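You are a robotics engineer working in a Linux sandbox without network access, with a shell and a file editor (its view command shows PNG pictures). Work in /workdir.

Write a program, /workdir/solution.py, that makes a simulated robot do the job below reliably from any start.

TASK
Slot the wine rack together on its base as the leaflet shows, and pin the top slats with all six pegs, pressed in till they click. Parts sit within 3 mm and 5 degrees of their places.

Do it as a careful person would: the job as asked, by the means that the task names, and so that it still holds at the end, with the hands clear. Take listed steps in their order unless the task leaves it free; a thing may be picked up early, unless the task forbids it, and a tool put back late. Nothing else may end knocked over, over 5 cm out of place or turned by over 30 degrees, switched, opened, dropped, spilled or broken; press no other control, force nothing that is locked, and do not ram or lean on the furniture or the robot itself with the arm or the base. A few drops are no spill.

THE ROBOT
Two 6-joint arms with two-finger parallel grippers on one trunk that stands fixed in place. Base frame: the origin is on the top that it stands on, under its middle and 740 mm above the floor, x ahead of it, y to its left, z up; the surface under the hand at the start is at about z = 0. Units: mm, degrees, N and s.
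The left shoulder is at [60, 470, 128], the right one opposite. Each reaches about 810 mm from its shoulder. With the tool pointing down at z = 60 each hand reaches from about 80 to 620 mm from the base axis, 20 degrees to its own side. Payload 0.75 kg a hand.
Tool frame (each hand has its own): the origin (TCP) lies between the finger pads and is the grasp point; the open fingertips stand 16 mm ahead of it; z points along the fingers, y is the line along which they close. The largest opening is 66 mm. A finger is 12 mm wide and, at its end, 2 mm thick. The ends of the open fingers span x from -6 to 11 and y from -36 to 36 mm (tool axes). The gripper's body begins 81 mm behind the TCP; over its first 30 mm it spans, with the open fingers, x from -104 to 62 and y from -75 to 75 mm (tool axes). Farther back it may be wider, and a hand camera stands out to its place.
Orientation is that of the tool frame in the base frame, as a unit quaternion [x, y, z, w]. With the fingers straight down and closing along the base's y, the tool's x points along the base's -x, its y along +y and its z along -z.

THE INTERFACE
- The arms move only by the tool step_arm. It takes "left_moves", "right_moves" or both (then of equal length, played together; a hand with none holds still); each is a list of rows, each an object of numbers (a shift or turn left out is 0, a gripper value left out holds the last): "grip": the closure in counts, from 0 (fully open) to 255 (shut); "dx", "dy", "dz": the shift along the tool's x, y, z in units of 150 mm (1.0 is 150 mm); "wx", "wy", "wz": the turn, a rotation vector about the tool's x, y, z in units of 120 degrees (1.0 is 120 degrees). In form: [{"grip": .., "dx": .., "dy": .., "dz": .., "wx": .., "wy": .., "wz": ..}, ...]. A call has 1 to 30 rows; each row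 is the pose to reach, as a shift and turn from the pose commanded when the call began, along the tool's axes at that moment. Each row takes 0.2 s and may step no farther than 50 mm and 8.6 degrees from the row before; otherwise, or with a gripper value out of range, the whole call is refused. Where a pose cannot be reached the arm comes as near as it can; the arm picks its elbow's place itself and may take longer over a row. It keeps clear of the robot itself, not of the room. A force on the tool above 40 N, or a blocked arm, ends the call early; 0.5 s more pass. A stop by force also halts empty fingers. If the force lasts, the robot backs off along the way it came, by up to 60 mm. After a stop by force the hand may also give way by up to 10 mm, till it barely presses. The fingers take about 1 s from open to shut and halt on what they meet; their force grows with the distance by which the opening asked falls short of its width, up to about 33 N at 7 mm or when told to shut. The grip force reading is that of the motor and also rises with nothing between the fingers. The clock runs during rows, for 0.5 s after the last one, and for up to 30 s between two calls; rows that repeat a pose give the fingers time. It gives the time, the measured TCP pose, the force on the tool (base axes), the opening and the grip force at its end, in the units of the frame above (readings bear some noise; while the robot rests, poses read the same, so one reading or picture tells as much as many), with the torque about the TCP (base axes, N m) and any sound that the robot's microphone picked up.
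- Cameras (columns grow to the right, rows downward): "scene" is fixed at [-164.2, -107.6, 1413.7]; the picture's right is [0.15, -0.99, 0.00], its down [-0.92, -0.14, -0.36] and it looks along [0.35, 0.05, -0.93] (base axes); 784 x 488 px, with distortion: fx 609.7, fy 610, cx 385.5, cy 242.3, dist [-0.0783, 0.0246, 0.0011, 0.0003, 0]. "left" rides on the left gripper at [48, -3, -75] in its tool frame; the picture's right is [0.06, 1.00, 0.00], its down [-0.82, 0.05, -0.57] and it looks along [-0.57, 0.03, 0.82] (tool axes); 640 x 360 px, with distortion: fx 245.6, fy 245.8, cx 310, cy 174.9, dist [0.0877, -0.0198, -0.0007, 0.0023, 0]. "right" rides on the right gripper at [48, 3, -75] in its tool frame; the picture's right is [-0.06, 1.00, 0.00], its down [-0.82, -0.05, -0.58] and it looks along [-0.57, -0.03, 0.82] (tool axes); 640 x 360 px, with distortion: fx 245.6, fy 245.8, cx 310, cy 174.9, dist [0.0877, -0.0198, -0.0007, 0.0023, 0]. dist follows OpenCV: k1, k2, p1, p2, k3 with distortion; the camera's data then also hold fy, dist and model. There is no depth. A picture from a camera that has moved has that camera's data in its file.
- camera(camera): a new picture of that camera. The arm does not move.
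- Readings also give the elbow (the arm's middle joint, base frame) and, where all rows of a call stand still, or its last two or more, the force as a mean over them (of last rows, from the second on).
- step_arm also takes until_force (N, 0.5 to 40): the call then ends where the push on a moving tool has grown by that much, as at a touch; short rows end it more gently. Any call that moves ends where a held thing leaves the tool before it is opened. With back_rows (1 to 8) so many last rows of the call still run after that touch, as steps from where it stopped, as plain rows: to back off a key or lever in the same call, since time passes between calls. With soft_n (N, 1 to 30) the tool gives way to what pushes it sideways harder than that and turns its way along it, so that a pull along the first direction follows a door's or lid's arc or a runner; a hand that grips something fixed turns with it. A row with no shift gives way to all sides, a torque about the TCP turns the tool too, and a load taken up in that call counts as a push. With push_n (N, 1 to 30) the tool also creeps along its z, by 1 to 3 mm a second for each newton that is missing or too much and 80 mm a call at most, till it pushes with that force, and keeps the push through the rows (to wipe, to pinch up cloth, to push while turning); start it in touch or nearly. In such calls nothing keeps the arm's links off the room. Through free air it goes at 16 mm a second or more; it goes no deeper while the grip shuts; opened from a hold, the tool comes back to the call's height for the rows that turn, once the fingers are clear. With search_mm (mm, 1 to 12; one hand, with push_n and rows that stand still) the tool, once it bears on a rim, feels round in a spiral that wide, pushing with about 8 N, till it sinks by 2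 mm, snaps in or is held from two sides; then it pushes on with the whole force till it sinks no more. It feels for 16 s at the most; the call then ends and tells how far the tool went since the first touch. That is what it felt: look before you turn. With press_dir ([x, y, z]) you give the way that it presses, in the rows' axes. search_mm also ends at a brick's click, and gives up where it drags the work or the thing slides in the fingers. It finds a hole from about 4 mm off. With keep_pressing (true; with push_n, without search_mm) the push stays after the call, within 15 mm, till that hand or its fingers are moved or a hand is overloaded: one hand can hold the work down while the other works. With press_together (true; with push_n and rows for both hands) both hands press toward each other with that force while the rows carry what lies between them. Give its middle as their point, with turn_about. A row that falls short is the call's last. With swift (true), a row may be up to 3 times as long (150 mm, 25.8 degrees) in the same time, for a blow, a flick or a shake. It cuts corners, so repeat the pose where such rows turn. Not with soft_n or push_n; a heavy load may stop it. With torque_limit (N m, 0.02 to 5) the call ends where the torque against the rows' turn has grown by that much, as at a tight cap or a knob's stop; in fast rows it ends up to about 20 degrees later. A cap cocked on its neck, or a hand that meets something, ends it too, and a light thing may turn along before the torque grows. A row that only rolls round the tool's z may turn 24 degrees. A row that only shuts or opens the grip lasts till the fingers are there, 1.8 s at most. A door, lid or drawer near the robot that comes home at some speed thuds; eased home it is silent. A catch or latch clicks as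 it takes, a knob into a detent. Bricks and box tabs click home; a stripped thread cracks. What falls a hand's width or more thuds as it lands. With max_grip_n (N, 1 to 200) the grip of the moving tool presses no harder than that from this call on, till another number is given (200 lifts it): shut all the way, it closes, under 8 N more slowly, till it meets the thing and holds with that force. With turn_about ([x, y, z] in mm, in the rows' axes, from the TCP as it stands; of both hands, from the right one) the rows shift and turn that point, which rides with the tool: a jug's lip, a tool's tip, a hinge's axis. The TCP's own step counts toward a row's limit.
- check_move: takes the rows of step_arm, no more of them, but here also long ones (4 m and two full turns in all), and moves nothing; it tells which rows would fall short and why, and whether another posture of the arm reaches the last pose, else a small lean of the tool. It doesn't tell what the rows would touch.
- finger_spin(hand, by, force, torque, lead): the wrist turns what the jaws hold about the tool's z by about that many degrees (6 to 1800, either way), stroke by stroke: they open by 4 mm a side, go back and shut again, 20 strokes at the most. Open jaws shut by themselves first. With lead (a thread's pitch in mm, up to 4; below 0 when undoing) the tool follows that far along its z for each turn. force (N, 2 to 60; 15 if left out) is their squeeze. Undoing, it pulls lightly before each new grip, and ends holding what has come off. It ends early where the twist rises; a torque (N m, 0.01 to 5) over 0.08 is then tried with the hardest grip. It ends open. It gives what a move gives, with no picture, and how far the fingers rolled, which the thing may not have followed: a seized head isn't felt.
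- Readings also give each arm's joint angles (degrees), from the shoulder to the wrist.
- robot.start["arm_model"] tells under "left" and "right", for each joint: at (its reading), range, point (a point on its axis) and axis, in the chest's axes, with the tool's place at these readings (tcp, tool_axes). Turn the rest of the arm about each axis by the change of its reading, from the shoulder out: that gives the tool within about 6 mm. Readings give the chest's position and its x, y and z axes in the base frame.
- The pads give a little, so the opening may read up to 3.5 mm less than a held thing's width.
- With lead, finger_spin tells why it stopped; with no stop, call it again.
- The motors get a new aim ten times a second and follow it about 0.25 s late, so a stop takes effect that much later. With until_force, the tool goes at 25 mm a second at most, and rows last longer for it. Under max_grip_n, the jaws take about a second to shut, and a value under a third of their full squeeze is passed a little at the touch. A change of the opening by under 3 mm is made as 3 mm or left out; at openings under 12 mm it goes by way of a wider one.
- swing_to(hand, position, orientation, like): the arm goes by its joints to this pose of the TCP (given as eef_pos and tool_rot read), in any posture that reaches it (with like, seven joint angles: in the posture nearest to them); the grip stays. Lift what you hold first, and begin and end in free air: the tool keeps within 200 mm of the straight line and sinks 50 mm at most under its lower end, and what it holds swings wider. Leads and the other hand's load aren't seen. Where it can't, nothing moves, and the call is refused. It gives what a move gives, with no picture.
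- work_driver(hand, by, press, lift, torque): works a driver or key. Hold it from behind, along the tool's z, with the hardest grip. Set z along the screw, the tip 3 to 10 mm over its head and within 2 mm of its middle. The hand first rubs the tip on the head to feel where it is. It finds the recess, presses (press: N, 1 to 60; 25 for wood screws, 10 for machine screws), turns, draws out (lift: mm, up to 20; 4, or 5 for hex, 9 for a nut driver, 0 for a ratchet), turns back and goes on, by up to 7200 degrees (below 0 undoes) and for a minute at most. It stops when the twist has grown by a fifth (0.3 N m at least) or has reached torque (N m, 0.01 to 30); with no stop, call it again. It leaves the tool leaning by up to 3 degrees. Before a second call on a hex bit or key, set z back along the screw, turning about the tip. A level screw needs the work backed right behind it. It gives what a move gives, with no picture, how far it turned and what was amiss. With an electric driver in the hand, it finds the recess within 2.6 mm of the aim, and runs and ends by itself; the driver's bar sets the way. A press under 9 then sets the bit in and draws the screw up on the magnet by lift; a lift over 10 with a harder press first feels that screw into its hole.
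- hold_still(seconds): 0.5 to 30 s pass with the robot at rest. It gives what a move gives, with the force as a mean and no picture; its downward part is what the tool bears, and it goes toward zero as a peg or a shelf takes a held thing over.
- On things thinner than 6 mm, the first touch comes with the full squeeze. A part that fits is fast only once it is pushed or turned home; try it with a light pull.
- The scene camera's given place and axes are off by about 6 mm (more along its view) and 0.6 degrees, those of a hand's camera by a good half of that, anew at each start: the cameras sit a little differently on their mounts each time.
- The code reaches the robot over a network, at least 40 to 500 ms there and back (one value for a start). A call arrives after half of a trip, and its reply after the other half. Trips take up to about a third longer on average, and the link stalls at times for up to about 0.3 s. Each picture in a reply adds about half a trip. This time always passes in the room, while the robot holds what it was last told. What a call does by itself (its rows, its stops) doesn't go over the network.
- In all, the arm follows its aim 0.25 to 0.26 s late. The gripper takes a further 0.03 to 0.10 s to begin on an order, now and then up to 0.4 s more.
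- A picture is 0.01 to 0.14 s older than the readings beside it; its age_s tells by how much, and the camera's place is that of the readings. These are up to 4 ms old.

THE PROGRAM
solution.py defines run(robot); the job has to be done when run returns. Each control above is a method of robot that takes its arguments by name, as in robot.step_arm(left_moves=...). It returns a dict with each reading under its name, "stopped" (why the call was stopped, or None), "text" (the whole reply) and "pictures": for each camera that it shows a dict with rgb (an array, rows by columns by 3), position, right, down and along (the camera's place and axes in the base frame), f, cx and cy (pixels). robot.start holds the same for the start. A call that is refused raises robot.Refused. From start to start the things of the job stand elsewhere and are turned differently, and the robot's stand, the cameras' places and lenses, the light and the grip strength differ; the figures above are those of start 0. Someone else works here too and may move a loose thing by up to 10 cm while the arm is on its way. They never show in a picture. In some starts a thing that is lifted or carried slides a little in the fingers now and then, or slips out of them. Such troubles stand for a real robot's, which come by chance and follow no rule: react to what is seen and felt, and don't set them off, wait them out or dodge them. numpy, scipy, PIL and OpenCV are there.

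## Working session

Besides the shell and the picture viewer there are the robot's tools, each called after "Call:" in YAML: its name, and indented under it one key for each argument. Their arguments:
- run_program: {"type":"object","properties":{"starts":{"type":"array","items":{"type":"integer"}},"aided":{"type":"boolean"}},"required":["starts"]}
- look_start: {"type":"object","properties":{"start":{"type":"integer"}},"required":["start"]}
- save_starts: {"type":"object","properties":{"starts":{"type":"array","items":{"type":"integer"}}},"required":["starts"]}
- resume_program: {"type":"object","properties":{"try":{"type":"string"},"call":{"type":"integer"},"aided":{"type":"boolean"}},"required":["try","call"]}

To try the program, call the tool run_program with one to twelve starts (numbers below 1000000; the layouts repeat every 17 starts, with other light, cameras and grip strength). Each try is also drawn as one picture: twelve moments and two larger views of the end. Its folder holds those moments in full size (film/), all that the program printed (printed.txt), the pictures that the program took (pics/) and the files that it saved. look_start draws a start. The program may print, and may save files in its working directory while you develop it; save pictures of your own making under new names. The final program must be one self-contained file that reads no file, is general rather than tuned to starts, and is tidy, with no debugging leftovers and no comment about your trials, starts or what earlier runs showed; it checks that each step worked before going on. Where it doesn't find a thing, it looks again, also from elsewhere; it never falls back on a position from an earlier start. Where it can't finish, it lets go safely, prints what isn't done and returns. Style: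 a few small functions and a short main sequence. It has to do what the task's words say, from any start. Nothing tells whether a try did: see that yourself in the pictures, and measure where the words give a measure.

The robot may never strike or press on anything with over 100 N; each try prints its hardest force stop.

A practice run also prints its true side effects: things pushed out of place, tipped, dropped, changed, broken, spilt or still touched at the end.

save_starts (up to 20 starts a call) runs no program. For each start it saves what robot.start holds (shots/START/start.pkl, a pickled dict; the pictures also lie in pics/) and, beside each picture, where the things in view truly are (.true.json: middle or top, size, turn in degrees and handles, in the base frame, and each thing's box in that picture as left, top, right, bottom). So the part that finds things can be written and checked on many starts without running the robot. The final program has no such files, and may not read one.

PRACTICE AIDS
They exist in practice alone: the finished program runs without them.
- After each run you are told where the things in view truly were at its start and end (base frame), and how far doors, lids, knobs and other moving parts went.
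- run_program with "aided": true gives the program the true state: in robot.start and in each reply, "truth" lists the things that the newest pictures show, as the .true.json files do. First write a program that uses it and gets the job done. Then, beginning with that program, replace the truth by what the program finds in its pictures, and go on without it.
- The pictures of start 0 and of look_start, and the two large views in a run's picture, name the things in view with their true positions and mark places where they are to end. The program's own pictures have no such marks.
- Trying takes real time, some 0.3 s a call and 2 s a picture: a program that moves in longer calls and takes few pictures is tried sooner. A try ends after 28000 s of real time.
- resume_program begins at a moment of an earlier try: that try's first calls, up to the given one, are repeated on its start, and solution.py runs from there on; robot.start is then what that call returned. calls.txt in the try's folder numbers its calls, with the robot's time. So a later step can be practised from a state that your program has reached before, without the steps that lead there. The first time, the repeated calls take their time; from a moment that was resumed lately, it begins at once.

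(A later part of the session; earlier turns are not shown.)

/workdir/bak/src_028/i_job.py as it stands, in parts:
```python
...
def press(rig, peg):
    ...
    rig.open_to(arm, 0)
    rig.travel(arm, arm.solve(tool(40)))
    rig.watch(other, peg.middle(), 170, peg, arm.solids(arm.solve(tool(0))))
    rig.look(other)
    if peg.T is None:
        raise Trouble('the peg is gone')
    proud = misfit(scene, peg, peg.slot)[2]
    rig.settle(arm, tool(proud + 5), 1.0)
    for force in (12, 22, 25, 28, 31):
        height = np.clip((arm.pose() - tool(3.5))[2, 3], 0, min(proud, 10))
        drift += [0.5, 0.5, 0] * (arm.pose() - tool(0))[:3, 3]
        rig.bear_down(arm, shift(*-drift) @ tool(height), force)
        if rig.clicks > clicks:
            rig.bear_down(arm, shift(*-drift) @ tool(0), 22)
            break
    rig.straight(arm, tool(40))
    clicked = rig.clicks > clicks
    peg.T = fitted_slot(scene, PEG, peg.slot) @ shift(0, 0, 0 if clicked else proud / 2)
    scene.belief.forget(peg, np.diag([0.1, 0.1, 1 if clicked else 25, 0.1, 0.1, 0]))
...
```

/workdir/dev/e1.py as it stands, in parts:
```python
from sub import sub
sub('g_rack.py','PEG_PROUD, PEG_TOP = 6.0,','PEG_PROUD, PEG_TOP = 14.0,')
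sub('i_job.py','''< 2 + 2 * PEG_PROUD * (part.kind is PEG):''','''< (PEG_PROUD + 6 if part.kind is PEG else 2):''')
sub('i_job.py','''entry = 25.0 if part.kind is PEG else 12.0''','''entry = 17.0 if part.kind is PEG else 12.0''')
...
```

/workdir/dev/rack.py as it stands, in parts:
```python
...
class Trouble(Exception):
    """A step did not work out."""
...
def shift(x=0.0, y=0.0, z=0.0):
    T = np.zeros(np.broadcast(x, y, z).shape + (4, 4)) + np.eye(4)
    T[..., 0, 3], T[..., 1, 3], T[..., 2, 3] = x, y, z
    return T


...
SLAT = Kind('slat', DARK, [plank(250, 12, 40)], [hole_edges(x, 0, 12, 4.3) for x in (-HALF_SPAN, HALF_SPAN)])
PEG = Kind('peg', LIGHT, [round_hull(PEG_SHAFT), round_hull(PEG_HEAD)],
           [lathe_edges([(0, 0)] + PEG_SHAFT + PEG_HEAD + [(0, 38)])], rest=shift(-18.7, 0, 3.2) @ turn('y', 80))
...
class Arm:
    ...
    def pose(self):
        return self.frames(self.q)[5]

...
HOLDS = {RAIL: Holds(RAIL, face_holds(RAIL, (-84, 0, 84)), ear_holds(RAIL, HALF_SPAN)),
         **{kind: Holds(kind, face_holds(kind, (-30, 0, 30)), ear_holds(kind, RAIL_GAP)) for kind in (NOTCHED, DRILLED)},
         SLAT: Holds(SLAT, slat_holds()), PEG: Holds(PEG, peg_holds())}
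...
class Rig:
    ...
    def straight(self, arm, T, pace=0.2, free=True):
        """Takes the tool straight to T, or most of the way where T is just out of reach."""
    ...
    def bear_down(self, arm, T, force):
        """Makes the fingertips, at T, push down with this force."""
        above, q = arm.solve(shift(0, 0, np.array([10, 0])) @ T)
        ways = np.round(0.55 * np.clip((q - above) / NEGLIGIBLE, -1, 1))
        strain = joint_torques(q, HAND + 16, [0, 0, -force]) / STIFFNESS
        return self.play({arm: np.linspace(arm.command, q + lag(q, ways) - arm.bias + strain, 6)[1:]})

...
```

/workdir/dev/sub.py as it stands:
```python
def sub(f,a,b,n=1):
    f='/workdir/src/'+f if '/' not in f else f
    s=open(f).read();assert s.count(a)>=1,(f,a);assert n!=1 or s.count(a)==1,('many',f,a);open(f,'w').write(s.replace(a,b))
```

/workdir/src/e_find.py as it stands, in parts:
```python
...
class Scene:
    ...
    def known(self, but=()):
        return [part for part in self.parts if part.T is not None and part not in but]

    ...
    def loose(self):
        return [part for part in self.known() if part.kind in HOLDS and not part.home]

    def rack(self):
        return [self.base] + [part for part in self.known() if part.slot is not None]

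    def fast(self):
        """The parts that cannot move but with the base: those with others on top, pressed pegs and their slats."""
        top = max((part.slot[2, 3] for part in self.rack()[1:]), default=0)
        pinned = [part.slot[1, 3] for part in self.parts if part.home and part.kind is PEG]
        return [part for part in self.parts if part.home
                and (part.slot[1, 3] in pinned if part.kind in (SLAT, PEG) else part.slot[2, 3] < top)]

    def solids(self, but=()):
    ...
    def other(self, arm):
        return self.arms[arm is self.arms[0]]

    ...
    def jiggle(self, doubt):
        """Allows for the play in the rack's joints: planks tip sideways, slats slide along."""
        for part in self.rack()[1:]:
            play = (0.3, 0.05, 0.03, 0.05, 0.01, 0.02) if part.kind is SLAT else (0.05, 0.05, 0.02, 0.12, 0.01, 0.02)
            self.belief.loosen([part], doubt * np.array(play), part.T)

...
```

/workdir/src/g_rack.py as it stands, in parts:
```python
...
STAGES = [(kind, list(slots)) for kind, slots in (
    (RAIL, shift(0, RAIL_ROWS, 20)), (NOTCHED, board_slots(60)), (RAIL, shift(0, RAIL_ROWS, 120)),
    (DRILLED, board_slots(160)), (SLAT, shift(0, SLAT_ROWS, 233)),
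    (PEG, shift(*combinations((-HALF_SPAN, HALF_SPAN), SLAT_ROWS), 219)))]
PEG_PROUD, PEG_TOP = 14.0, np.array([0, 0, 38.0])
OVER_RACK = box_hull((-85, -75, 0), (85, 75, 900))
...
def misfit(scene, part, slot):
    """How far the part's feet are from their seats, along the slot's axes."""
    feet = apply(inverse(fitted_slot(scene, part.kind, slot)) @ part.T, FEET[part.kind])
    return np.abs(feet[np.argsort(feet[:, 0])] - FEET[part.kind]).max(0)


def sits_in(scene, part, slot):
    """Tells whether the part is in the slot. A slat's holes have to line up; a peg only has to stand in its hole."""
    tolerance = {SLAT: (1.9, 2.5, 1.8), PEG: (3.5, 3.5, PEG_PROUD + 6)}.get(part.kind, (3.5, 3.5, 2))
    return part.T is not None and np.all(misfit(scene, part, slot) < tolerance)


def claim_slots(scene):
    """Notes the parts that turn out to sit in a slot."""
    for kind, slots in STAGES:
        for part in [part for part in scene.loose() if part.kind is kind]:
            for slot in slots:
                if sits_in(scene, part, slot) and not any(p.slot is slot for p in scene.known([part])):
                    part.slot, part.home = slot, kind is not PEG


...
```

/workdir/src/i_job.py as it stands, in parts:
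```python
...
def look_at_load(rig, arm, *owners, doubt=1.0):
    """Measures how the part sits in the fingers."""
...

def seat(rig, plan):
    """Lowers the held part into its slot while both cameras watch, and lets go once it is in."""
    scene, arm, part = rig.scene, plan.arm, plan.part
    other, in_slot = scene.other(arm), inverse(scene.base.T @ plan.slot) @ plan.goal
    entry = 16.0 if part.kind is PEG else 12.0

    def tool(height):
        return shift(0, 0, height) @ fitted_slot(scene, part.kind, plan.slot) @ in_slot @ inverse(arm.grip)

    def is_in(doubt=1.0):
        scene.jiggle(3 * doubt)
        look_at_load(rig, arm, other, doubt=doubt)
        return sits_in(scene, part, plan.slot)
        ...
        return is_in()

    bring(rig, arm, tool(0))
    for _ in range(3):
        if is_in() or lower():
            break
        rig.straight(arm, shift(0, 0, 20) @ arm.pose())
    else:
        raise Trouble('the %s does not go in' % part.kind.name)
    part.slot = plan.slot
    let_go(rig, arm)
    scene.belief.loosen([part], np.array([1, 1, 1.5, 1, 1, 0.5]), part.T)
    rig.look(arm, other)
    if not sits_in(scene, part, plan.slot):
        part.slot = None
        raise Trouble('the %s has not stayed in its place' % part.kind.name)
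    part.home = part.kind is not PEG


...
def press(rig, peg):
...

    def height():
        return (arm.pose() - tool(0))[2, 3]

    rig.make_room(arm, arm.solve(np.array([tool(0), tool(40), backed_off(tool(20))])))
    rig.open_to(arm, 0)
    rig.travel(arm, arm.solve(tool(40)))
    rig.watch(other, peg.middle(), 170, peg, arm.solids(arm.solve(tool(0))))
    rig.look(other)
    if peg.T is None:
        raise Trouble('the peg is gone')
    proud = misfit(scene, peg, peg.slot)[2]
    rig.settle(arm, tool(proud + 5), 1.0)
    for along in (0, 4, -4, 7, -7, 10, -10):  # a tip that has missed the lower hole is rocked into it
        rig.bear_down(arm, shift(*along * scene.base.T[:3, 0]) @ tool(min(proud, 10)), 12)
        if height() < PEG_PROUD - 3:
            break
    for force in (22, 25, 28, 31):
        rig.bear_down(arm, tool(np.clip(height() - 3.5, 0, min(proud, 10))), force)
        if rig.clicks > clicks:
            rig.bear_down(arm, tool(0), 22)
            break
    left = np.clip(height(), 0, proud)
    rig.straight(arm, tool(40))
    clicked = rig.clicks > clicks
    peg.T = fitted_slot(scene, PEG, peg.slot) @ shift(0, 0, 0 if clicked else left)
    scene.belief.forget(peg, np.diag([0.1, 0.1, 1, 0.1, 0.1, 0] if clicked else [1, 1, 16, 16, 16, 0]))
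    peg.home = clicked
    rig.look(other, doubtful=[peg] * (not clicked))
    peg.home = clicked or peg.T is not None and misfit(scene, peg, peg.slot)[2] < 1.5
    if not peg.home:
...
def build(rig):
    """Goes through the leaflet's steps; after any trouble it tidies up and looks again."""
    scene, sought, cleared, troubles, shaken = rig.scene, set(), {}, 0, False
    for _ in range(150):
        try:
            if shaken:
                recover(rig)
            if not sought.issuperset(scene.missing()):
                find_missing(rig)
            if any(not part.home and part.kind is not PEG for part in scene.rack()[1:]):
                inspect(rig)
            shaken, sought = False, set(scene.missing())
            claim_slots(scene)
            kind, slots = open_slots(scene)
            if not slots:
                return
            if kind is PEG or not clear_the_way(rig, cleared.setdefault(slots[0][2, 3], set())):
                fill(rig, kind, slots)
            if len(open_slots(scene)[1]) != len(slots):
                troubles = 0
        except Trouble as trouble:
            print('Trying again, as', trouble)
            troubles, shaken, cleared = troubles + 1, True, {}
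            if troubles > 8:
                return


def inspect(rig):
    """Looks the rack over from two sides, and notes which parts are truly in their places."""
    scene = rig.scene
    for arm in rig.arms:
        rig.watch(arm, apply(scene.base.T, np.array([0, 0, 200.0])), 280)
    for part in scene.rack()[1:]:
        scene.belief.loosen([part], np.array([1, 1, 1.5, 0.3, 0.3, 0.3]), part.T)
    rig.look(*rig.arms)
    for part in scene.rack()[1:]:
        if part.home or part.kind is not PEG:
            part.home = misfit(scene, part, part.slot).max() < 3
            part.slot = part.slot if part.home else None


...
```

```bash
cd /workdir; ./e <<'E'
from sub import sub
sub('g_rack.py','''PEG_PROUD, PEG_TOP = 14.0, np.array([0, 0, 38.0])''','''PEG_PROUD, PEG_TOP = 12.0, np.array([0, 0, 38.0])  # a peg that stands less proud has its tip in the board''')
sub('g_rack.py','PEG: (3.5, 3.5, PEG_PROUD + 6)','PEG: (3.5, 3.5, PEG_PROUD + 8)')
sub('i_job.py','''    entry = 16.0 if part.kind is PEG else 12.0''','''    entry = 18.0 if part.kind is PEG else 12.0''')
sub('i_job.py','''        raise Trouble('the %s does not go in' % part.kind.name)
    part.slot = plan.slot
''','''        raise Trouble('the %s does not go in' % part.kind.name)
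    if part.kind is PEG:
        feed(rig, arm, plan.slot)
    part.slot = plan.slot
''')
sub('i_job.py','''def seat(rig, plan):''','''def feed(rig, arm, slot):
    """Pushes the held peg on into the board. Where it misses the hole, it draws its slat along and tries there."""
    scene, peg = rig.scene, arm.load
    tool = shift(0, 0, 10 - misfit(scene, peg, slot)[2]) @ arm.pose()
    for along in (0, 2, -2, 3.5, -3.5):
        there = shift(*along * scene.base.T[:3, 0]) @ tool
        if along:
            rig.straight(arm, shift(0, 0, 2) @ arm.pose(), free=False)
            rig.straight(arm, shift(0, 0, 6) @ there, free=False)
        rig.bear_down(arm, there, 12)
        scene.jiggle(3)
        look_at_load(rig, arm, scene.other(arm))
        if misfit(scene, peg, slot)[2] < PEG_PROUD:
            return
    raise Trouble('the peg does not find the hole in the board')


def seat(rig, plan):''')
sub('i_job.py','''    def height():
        return (arm.pose() - tool(0))[2, 3]

''','''    def height():
        return np.clip((arm.pose() - tool(0))[2, 3], 0, proud + 3.5)

''')
sub('i_job.py','''    for along in (0, 4, -4, 7, -7, 10, -10):  # a tip that has missed the lower hole is rocked into it
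        rig.bear_down(arm, shift(*along * scene.base.T[:3, 0]) @ tool(min(proud, 10)), 12)
        if height() < PEG_PROUD - 3:
            break
    for force in (22, 25, 28, 31):
        rig.bear_down(arm, tool(np.clip(height() - 3.5, 0, min(proud, 10))), force)
''','''    for force in (12, 22, 25, 28, 31):
        rig.bear_down(arm, tool(np.clip(height() - 3.5, 0, 10)), force)
''')
sub('i_job.py','left = np.clip(height(), 0, proud)','left = min(height(), proud)')
sub('e_find.py','''        return [part for part in self.known() if part.kind in HOLDS and not part.home]
''','''        return [part for part in self.known(self.fast()) if part.kind in HOLDS and not part.home]
''')
sub('e_find.py','''        """The parts that cannot move but with the base: those with others on top, pressed pegs and their slats."""
        top = max((part.slot[2, 3] for part in self.rack()[1:]), default=0)
        pinned = [part.slot[1, 3] for part in self.parts if part.home and part.kind is PEG]
        return [part for part in self.parts if part.home
                and (part.slot[1, 3] in pinned if part.kind in (SLAT, PEG) else part.slot[2, 3] < top)]
''','''        """The parts that cannot be taken off the rack: pressed pegs, slats with a peg, planks with others on top."""
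        racked = self.rack()[1:]
        top = max((part.slot[2, 3] for part in racked), default=0)
        pinned = [part.slot[1, 3] for part in racked if part.kind is PEG]
        return [part for part in racked
                if {PEG: part.home, SLAT: part.slot[1, 3] in pinned}.get(part.kind, part.slot[2, 3] < top)]
''')
sub('i_job.py','''    for kind, slots in STAGES:
        free = [slot for slot in slots if not any(part.home and part.slot is slot for part in scene.parts)]
''','''    for kind, slots in STAGES:
        free = [slot for slot in slots if not any(part.slot is slot for part in scene.known(scene.loose()))]
''')
sub('i_job.py','''            if any(not part.home and part.kind is not PEG for part in scene.rack()[1:]):''','''            if any(part.slot is not None and part.kind is not PEG for part in scene.loose()):''')
sub('i_job.py','''    for part in scene.rack()[1:]:
        if part.home or part.kind is not PEG:
            part.home = misfit(scene, part, part.slot).max() < 3
            part.slot = part.slot if part.home else None
''','''    for part in scene.rack()[1:]:
        part.home = misfit(scene, part, part.slot).max() < 3 and (part.home or part.kind is not PEG)
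    for part in scene.loose():
        part.slot = None
''')
E
grep -n "PEG_PROUD" src/*.py
```

```text
src/g_rack.py:12:PEG_PROUD, PEG_TOP = 12.0, np.array([0, 0, 38.0])  # a peg that stands less proud has its tip in the board
src/g_rack.py:47:    tolerance = {SLAT: (1.9, 2.5, 1.8), PEG: (3.5, 3.5, PEG_PROUD + 8)}.get(part.kind, (3.5, 3.5, 2))
src/g_rack.py:63:        return T @ shift(0, 0, PEG_PROUD) @ turn('z', np.arange(0, 360, 15.0))
src/i_job.py:146:        if misfit(scene, peg, slot)[2] < PEG_PROUD:
src/i_job.py:175:        rig.wiggle(arm, tool(max(misfit(scene, part, plan.slot)[2] - PEG_PROUD * (part.kind is PEG) - 6, -1.5)))
```

```bash
cd /workdir; wc -l src/*; cat dev/cfg.json
```

```text
    87 src/a_math.py
   148 src/b_shapes.py
   161 src/c_arm.py
   288 src/d_vision.py
   370 src/e_find.py
   258 src/f_plan.py
   243 src/g_rack.py
   184 src/h_robot.py
   386 src/i_job.py
  2125 total
{"overlays":false,"misses":4}
```

```bash
cd /workdir; cat src/a_math.py src/b_shapes.py src/c_arm.py
```

```text
"""Builds the wine rack: rails, notched boards, rails, drilled boards, slats, pegs.

All lengths are in mm and all angles in degrees. Poses are 4 x 4 matrices in the base frame.
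"""
import contextlib
import copy

import cv2
import numpy as np
from scipy.sparse.csgraph import dijkstra
from scipy.spatial import ConvexHull
from scipy.spatial.transform import Rotation

cv2.setNumThreads(1)
RANDOM = np.random.default_rng(0)


class Trouble(Exception):
    """A step did not work out."""


class NoWay(Trouble):
    """An arm cannot get to where it is wanted."""


# ---------------------------------------------------------------- poses

def shift(x=0.0, y=0.0, z=0.0):
    T = np.zeros(np.broadcast(x, y, z).shape + (4, 4)) + np.eye(4)
    T[..., 0, 3], T[..., 1, 3], T[..., 2, 3] = x, y, z
    return T


def turn(axis, degrees):
    a = np.radians(degrees)
    i, j = {'x': (1, 2), 'y': (2, 0), 'z': (0, 1)}[axis]
    T = np.zeros(np.shape(a) + (4, 4)) + np.eye(4)
    T[..., i, i] = T[..., j, j] = np.cos(a)
    T[..., j, i], T[..., i, j] = np.sin(a), -np.sin(a)
    return T


def inverse(T):
    out = np.zeros_like(T) + np.eye(4)
    out[..., :3, :3] = np.swapaxes(T[..., :3, :3], -1, -2)
    out[..., :3, 3:] = -out[..., :3, :3] @ T[..., :3, 3:]
    return out


def apply(T, points):
    return points @ T[:3, :3].T + T[:3, 3]


def twist(v):
    """The pose for a shift and a rotation vector."""
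    T = shift(v[..., 0], v[..., 1], v[..., 2])
    T[..., :3, :3] = Rotation.from_rotvec(v[..., 3:], degrees=True).as_matrix()
    return T


def untwist(T):
    return np.concatenate([T[..., :3, 3], Rotation.from_matrix(T[..., :3, :3]).as_rotvec(degrees=True)], -1)


def carry_over(T):
    """Maps a small twist in the parent's axes to the same motion in the axes of T."""
    R = T[:3, :3].T
    return np.block([[R, np.radians(R @ np.cross(np.eye(3), T[:3, 3]).T)], [np.zeros((3, 3)), R]])


def norm(v):
    return np.sqrt((v * v).sum(-1))


def unit(v):
    return v / (norm(v)[..., None] + 1e-12)


def pointing(x, y, z, heading=0.0, lean=0.0, spin=0.0):
    """A tool pose with the fingers down, leaning towards a heading."""
    return shift(x, y, z) @ turn('z', heading) @ turn('y', 180 - np.asarray(lean)) @ turn('z', spin)


def combinations(*ranges):
    return [a.ravel() for a in np.meshgrid(*ranges, indexing='ij')]


# ---------------------------------------------------------------- shapes
# An edge sample is a row of: point, tangent, the normals of its two faces, length.

class Hull:
    """A convex solid."""

    def __init__(self, corners):
        corners = np.array(corners, float)
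        self.planes = np.unique(ConvexHull(corners).equations.round(4), axis=0)
        self.corners, self.low, self.high, self.T = corners, corners.min(0), corners.max(0), np.eye(4)

    def distance(self, points):
        return (points @ self.planes[:, :3].T + self.planes[:, 3]).max(-1)


class Prism:
    """An anticlockwise outline in x and z, swept along y."""

    def __init__(self, outline, thickness, T=np.eye(4)):
        flat = np.array(outline, float)
        self.corners, self.half, self.T = np.insert(flat, 1, 0, axis=1), thickness / 2, T
        self.low, self.high = self.corners.min(0) - [0, self.half, 0], self.corners.max(0) + [0, self.half, 0]
        mask = np.zeros(np.ceil(np.ptp(flat, axis=0)[::-1] * 2).astype(int) + 9, np.uint8)
        cv2.fillPoly(mask, [np.round(((flat - flat.min(0)) * 2 + 4) * 16).astype(np.int32)], 1, shift=4)
        outside, inside = (cv2.distanceTransform(m, cv2.DIST_L2, 5) for m in (1 - mask, mask))
        self.field = (outside - inside + mask) / 2

    def distance(self, points):
        nearest = np.clip(points, self.low, self.high)
        cell = ((nearest - self.low) * 2 + 4.5).astype(int)
        flat = self.field[cell[..., 2], cell[..., 0]] + norm((points - nearest)[..., ::2])
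        return np.maximum(flat, np.abs(points[..., 1]) - self.half)

    def edges(self, step):
        sides = np.roll(self.corners, -1, 0) - self.corners
        across = np.array([0, 1.0, 0])
        normals, rows = np.cross(across, unit(sides)), []
        for k, (corner, side) in enumerate(zip(self.corners, sides)):
            for face in (across, -across):
                rows += line_samples(corner + self.half * face, side, normals[k], face, step)
            rows += line_samples(corner - self.half * across, 2 * self.half * across, normals[k], normals[k - 1], step)
        rows = np.array(rows)
        rows[:, :12] = (rows[:, :12].reshape(-1, 3) @ self.T[:3, :3].T).reshape(-1, 12)
        rows[:, :3] += self.T[:3, 3]
        return rows


def line_samples(start, run, normal, other_normal, step):
    count = max(1, round(norm(run) / step))
    return [np.r_[start + run * (k + 0.5) / count, unit(run), normal, other_normal, norm(run) / count]
            for k in range(count)]


def lathe_edges(profile, x=0.0, y=0.0, sides=20):
    """Edges of a profile of (radius, z) turned about a vertical axis."""
    points = np.insert(np.array(profile, float), 1, 0, axis=1)
    runs = np.diff(points, axis=0)
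    normals, rows = np.cross([0, 1.0, 0], unit(runs)), []
    for k in range(sides):
        R, before, after = (turn('z', 360 * (k + d) / sides)[:3, :3] for d in (0, -0.5, 0.5))
        for i in range(1, len(runs)):
            rows.append(np.r_[R @ points[i], R[:, 1], R @ normals[i - 1], R @ normals[i],
                              2 * np.pi * points[i, 0] / sides])
            if runs[i, 2] > 0:
                rows += line_samples(R @ points[i], R @ runs[i], before @ normals[i], after @ normals[i], 2.5)
    return np.array(rows) + np.r_[x, y, np.zeros(11)]


def hole_edges(x, y, z, radius):
    return lathe_edges([(radius + 1, z), (radius, z), (radius, z - 1)], x, y, 14)


def round_hull(profile):
    return Hull([(r * np.cos(a), r * np.sin(a), z) for r, z in profile for a in np.arange(12) * np.pi / 6])


def box_hull(low, high):
    return Hull(np.stack(combinations(*zip(low, high)), 1))


def notch(x, width=16.0, depth=8.0):
    """A chamfered cut, as (x, depth) from right to left."""
    half = [(width / 2 + 2, 0), (width / 2, 2), (width / 2, depth)]
    return [(x + a, d) for a, d in half] + [(x - a, d) for a, d in half[::-1]]


def scallop(x, radius=38.4, depth=18.1):
    angles = np.linspace(1, -1, 9) * np.arccos(1 - depth / radius)
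    return list(zip(x + radius * np.sin(angles), depth - radius + radius * np.cos(angles)))


def plank(length, height, thickness, top=(), bottom=(), T=np.eye(4)):
    half = length / 2
    outline = [(-half, 0)] + [(-x, d) for x, d in bottom] + [(half, 0), (half, height)]
    return Prism(outline + [(x, height - d) for x, d in top] + [(-half, height)], thickness, T)


LIGHT, DARK, BARE = range(3)
HALF_SPAN, RAIL_GAP, SLAT_PITCH = 105.0, 58.0, 56.0


class Kind:
    """What the parts of one sort share: shape, colour, and how they rest on the table."""

    def __init__(self, name, colour, wood, extra_edges=(), rest=np.eye(4), backing=()):
        self.name, self.colour, self.wood, self.solids, self.rest = name, colour, wood, [*wood, *backing], rest
        self.edges = np.vstack([s.edges(5.0) for s in wood if isinstance(s, Prism)] + list(extra_edges))
        self.points = np.vstack([self.edges[::2, :3]] + [solid.corners for solid in backing])
        self.low, self.high = self.edges[:, :3].min(0), self.edges[:, :3].max(0)
        self.middle = (self.low + self.high) / 2
        self.inner_points = np.vstack([self.points, (self.points + self.middle) / 2])
        self.flip = shift(*self.middle) @ turn('x', 180) @ shift(*-self.middle)

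    def lying(self, R):
        """The pose in which the part, turned by R, rests on the table."""
        x, y, _ = apply(R, self.middle)
        return shift(-x, -y, -apply(R, self.points)[:, 2].min()) @ R

    def righted(self, T):
        """A part that is the same either way up never counts as upside down."""
        return np.where(self in REVERSIBLE and T[..., 2:3, 2:3] < -0.7, T @ self.flip, T)


def distance_to(solids, points):
    return np.min([solid.distance(apply(inverse(solid.T), points)) for solid in solids], 0)


BOARD_CUTS = notch(RAIL_GAP) + notch(-RAIL_GAP)
RAIL_CUTS = notch(HALF_SPAN) + scallop(44) + scallop(-44) + notch(-HALF_SPAN)
GROOVES = [p for k in (1, 0, -1) for p in notch(k * SLAT_PITCH, 40.6, 3)]
PEG_SHAFT, PEG_HEAD = [(2.5, 0), (4, 3), (4, 26)], [(8, 26), (8, 36.5), (6.5, 38)]

BASE = Kind('base', LIGHT, [plank(195, 15.5, 160)] + [
    plank(170, 36, 15, BOARD_CUTS, T=shift(x) @ turn('z', 90)) for x in (-HALF_SPAN, HALF_SPAN)])
RAIL = Kind('rail', DARK, [plank(250, 56, 15, RAIL_CUTS, RAIL_CUTS)])
NOTCHED = Kind('notched board', LIGHT, [plank(170, 76, 15, BOARD_CUTS, BOARD_CUTS)])
DRILLED = Kind('drilled board', LIGHT, [plank(170, 76, 15, GROOVES, BOARD_CUTS)],
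               [hole_edges(k * SLAT_PITCH, 0, 73, 4.0) for k in (-1, 0, 1)])
SLAT = Kind('slat', DARK, [plank(250, 12, 40)], [hole_edges(x, 0, 12, 4.3) for x in (-HALF_SPAN, HALF_SPAN)])
PEG = Kind('peg', LIGHT, [round_hull(PEG_SHAFT), round_hull(PEG_HEAD)],
           [lathe_edges([(0, 0)] + PEG_SHAFT + PEG_HEAD + [(0, 38)])], rest=shift(-18.7, 0, 3.2) @ turn('y', 80))
REVERSIBLE = (RAIL, NOTCHED, SLAT)
HOLDER = Kind('peg holder', LIGHT, [plank(124, 22, 68)])
# The leaflet is known by its dark drawing of the rack from above.
LEAFLET = Kind('leaflet', DARK, [plank(101, 64, 6, T=turn('x', -30) @ shift(0, 2.5, 16))],
               backing=[Hull([(x, y, z) for x in (-312, 109) for y, z in ((0, 0), (153, 266), (195, 0))])])


# ---------------------------------------------------------------- arms

UPPER_ARM, ELBOW_OFFSET, FOREARM, HAND = 300.0, 60.0, 300.0, 199.7
JOINT_AXES = (2, 1, 1, 2, 1, 2)
LOWEST = np.array([-150, -75, 15, -170, 12, -170.0])
HIGHEST = np.array([150, 69, 170, 170, 123, 170.0])
OPEN = 66.0
# A joint comes to rest SAG beyond its command, and friction holds it back by STICK. Both have a fixed part
# and a part for each 100 mm of the lever by which the hand's weight acts on the joint.
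SAG = np.array([[0, -0.15, 0.33, 0, 0, 0], [0, 0.32, 0, 0.42, 0.25, 0]])
STICK = np.array([[0.16, 0.25, 0.37, 0.13, 0.22, 0.15], [0, 0.17, 0, 0, 0, 0]])
STIFFNESS = np.array([5.0, 4.6, 4.3, 1.9, 2.6, 0.25])  # N m for a degree
NEGLIGIBLE = np.array([0.045, 0.045, 0.06, 0.15, 0.1, 0.25])

TIP_X, TIP_WIDTH = 3.2, 12.4
FINGER_CORNERS = [(TIP_X * (z > 0) + side * x, y, z) for side in (-1, 1) for x, y, z in (
    (TIP_WIDTH / 2, 0, 16), (TIP_WIDTH / 2, 2, 16), (16.5, 26, -34), (24, 28, -48), (31, 0, -57), (24, 28, -60),
    (20, 35, -81), (18, 0, -81))]
FINGERS = [Hull(np.array(FINGER_CORNERS) * [1, side, 1]) for side in (1, -1)]
LINK_BOXES = [
    (0, (-55, -60, -70), (55, 60, 30)),
    (1, (-20, -25, 0), (20, 25, 300)),
    (2, (-80, -55, -25), (25, 55, 60)),
    (2, (-20, -28, 60), (20, 28, 170)),
    (3, (-28, -35, -130), (28, 35, 22)),
    (4, (-28, -34, -12), (45, 34, 70)),
    (5, (-35, -25, -132), (25, 25, -105)),
    (5, (-22, -76, -108), (22, 76, -78)),
    (5, (22, -10, -88), (61, 10, -66)),
    (5, (-105, -24, -140), (-35, 24, -88))]
LINKS = [(frame, box_hull(low, high)) for frame, low, high in LINK_BOXES]


def chain(q):
    """The six link frames, seen from the shoulder; the last is the tool."""
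    F = [turn('z', q[..., 0])]
    F.append(F[-1] @ turn('y', q[..., 1]))
    F.append(F[-1] @ shift(ELBOW_OFFSET, 0, UPPER_ARM) @ turn('y', q[..., 2]))
    F.append(F[-1] @ shift(0, 0, FOREARM) @ turn('z', q[..., 3]))
    F.append(F[-1] @ turn('y', q[..., 4]))
    F.append(F[-1] @ turn('z', q[..., 5]) @ shift(0, 0, HAND))
    return F


def unchain(T):
    """Joint angles for tool poses seen from the shoulder; NaN where they are too far."""
    wrist = T[..., :3, 3] - HAND * T[..., :3, 2]
    upper, kink = np.hypot(UPPER_ARM, ELBOW_OFFSET), np.arctan2(ELBOW_OFFSET, UPPER_ARM)
    cosine = (norm(wrist) ** 2 - upper ** 2 - FOREARM ** 2) / (2 * upper * FOREARM)
    bend = np.arccos(np.where(np.abs(cosine) <= 1, cosine, np.nan))
    raised = (np.arctan2(norm(wrist[..., :2]), wrist[..., 2]) - kink
              - np.arctan2(FOREARM * np.sin(bend), upper + FOREARM * np.cos(bend)))
    waist, shoulder, elbow = np.degrees([np.arctan2(wrist[..., 1], wrist[..., 0]), raised, bend + kink])
    M = inverse(turn('z', waist) @ turn('y', shoulder + elbow)) @ T
    hand = np.degrees([np.arctan2(M[..., 1, 2], M[..., 0, 2]), np.arccos(np.clip(M[..., 2, 2], -1, 1)),
                       np.arctan2(M[..., 2, 1], -M[..., 2, 0])])
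    return np.stack([waist, shoulder, elbow, *hand], -1)


def joint_torques(q, along, force):
    """What a force on the hand, this far from the wrist, does to each joint (N m)."""
    F = chain(q)
    point = (F[5] @ shift(0, 0, along - HAND))[..., :3, 3]
    return np.stack([np.cross(f[..., :3, axis], point - f[..., :3, 3]) @ force / 1000
                     for f, axis in zip(F, JOINT_AXES)], -1)


def lag(q, ways):
    """How far the joints are commanded beyond q to get there, each moving one way or the other or not at all."""
    levers = joint_torques(q, 100, [0, 0, -10])
    return ways * (STICK[0] + STICK[1] * levers) - SAG[0] - SAG[1] * levers


def picture_pose(picture):
    T = shift(*picture['position'])
    T[:3, :3] = Rotation.from_matrix(np.array([picture[k] for k in ('right', 'down', 'along')]).T).as_matrix()
    return T


class Arm:
    """One arm with its camera, and what has been learnt about its true geometry."""
    DOUBT = np.r_[[3.0] * 6, 5, 5, 5, 0.4, 0.4, 0.01, 3, 3, 5, 0.5, 0.5, 0.5]

    def __init__(self, name, side, start):
        self.name, self.side = name, side
        self.shoulder = self.root = shift(60, 470 * side, 128)
        self.offset = np.zeros(6)
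        self.read(start)
        self.given_mount = self.mount = inverse(self.as_read(self.q)) @ picture_pose(start['pictures'][name])
        self.command, self.bias, self.ways = self.q, np.zeros(6), np.zeros(6)
        self.load = self.grip = self.thickness = None

    def read(self, reply):
        T = shift(*reply[self.name + '_eef_pos'])
        T[:3, :3] = Rotation.from_quat(reply[self.name + '_tool_rot']).as_matrix()
        self.q = unchain(inverse(self.shoulder) @ T)
        self.width, self.angles = reply[self.name + '_width'], reply[self.name + '_joint angles']

    def as_read(self, q):
        return self.shoulder @ chain(q)[5]

    def frames(self, q):
        return [self.root @ F for F in chain(q + self.offset)]

    def pose(self):
        return self.frames(self.q)[5]

    def solve(self, T):
        """The joint readings that truly put the tool at T; NaN where it cannot get."""
        q = unchain(inverse(self.root) @ T) - self.offset
        return np.where(np.all((q > LOWEST) & (q < HIGHEST), -1)[..., None], q, np.nan)

    def commands_for(self, postures):
        """The joint commands that make the arm pass through these postures in spite of sag and friction."""
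        drift, ways = 0, []
        for step in np.diff(np.vstack([self.q, postures]), axis=0):
            drift = np.clip(drift + step / NEGLIGIBLE, -1, 1)
            ways.append(np.round(0.55 * drift))
        self.ways = ways[-1]
        return postures + lag(postures, np.array(ways)) - self.bias

    def parked(self):
        return unchain(inverse(self.shoulder) @ pointing(270, 440 * self.side, 310, -60 * self.side, 5))

    def solids(self, q):
        F = self.frames(q)
        fingers = [(hull, F[5] @ shift(0, side * self.width / 2)) for hull, side in zip(FINGERS, (1, -1))]
        return fingers + [(hull, F[k]) for k, hull in LINKS]

    def posture_at(self, picture):
        return unchain(inverse(self.shoulder) @ picture_pose(picture) @ inverse(self.given_mount))

    def camera(self, q):
        """The camera's pose, and how it changes with the unknowns."""
        F = self.frames(q)
        T = F[5] @ self.mount
        joints = [carry_over(inverse(f) @ T)[:, 3 + axis] for f, axis in zip(F, JOINT_AXES)]
        return T, np.c_[np.array(joints).T, carry_over(inverse(self.root) @ T), np.eye(6)]

    def nudge(self, step):
        self.offset = self.offset + step[:6]
        self.root, self.mount = self.root @ twist(step[6:12]), self.mount @ twist(step[12:])


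class SceneCamera:
    DOUBT = np.array([6, 6, 12, 0.6, 0.6, 0.6])
    name = 'scene'

    def __init__(self, start):
        self.T = picture_pose(start['pictures']['scene'])

    def posture_at(self, picture):
        return None

    def camera(self, q):
        return self.T, np.eye(6)

    def nudge(self, step):
        self.T = self.T @ twist(step)
```

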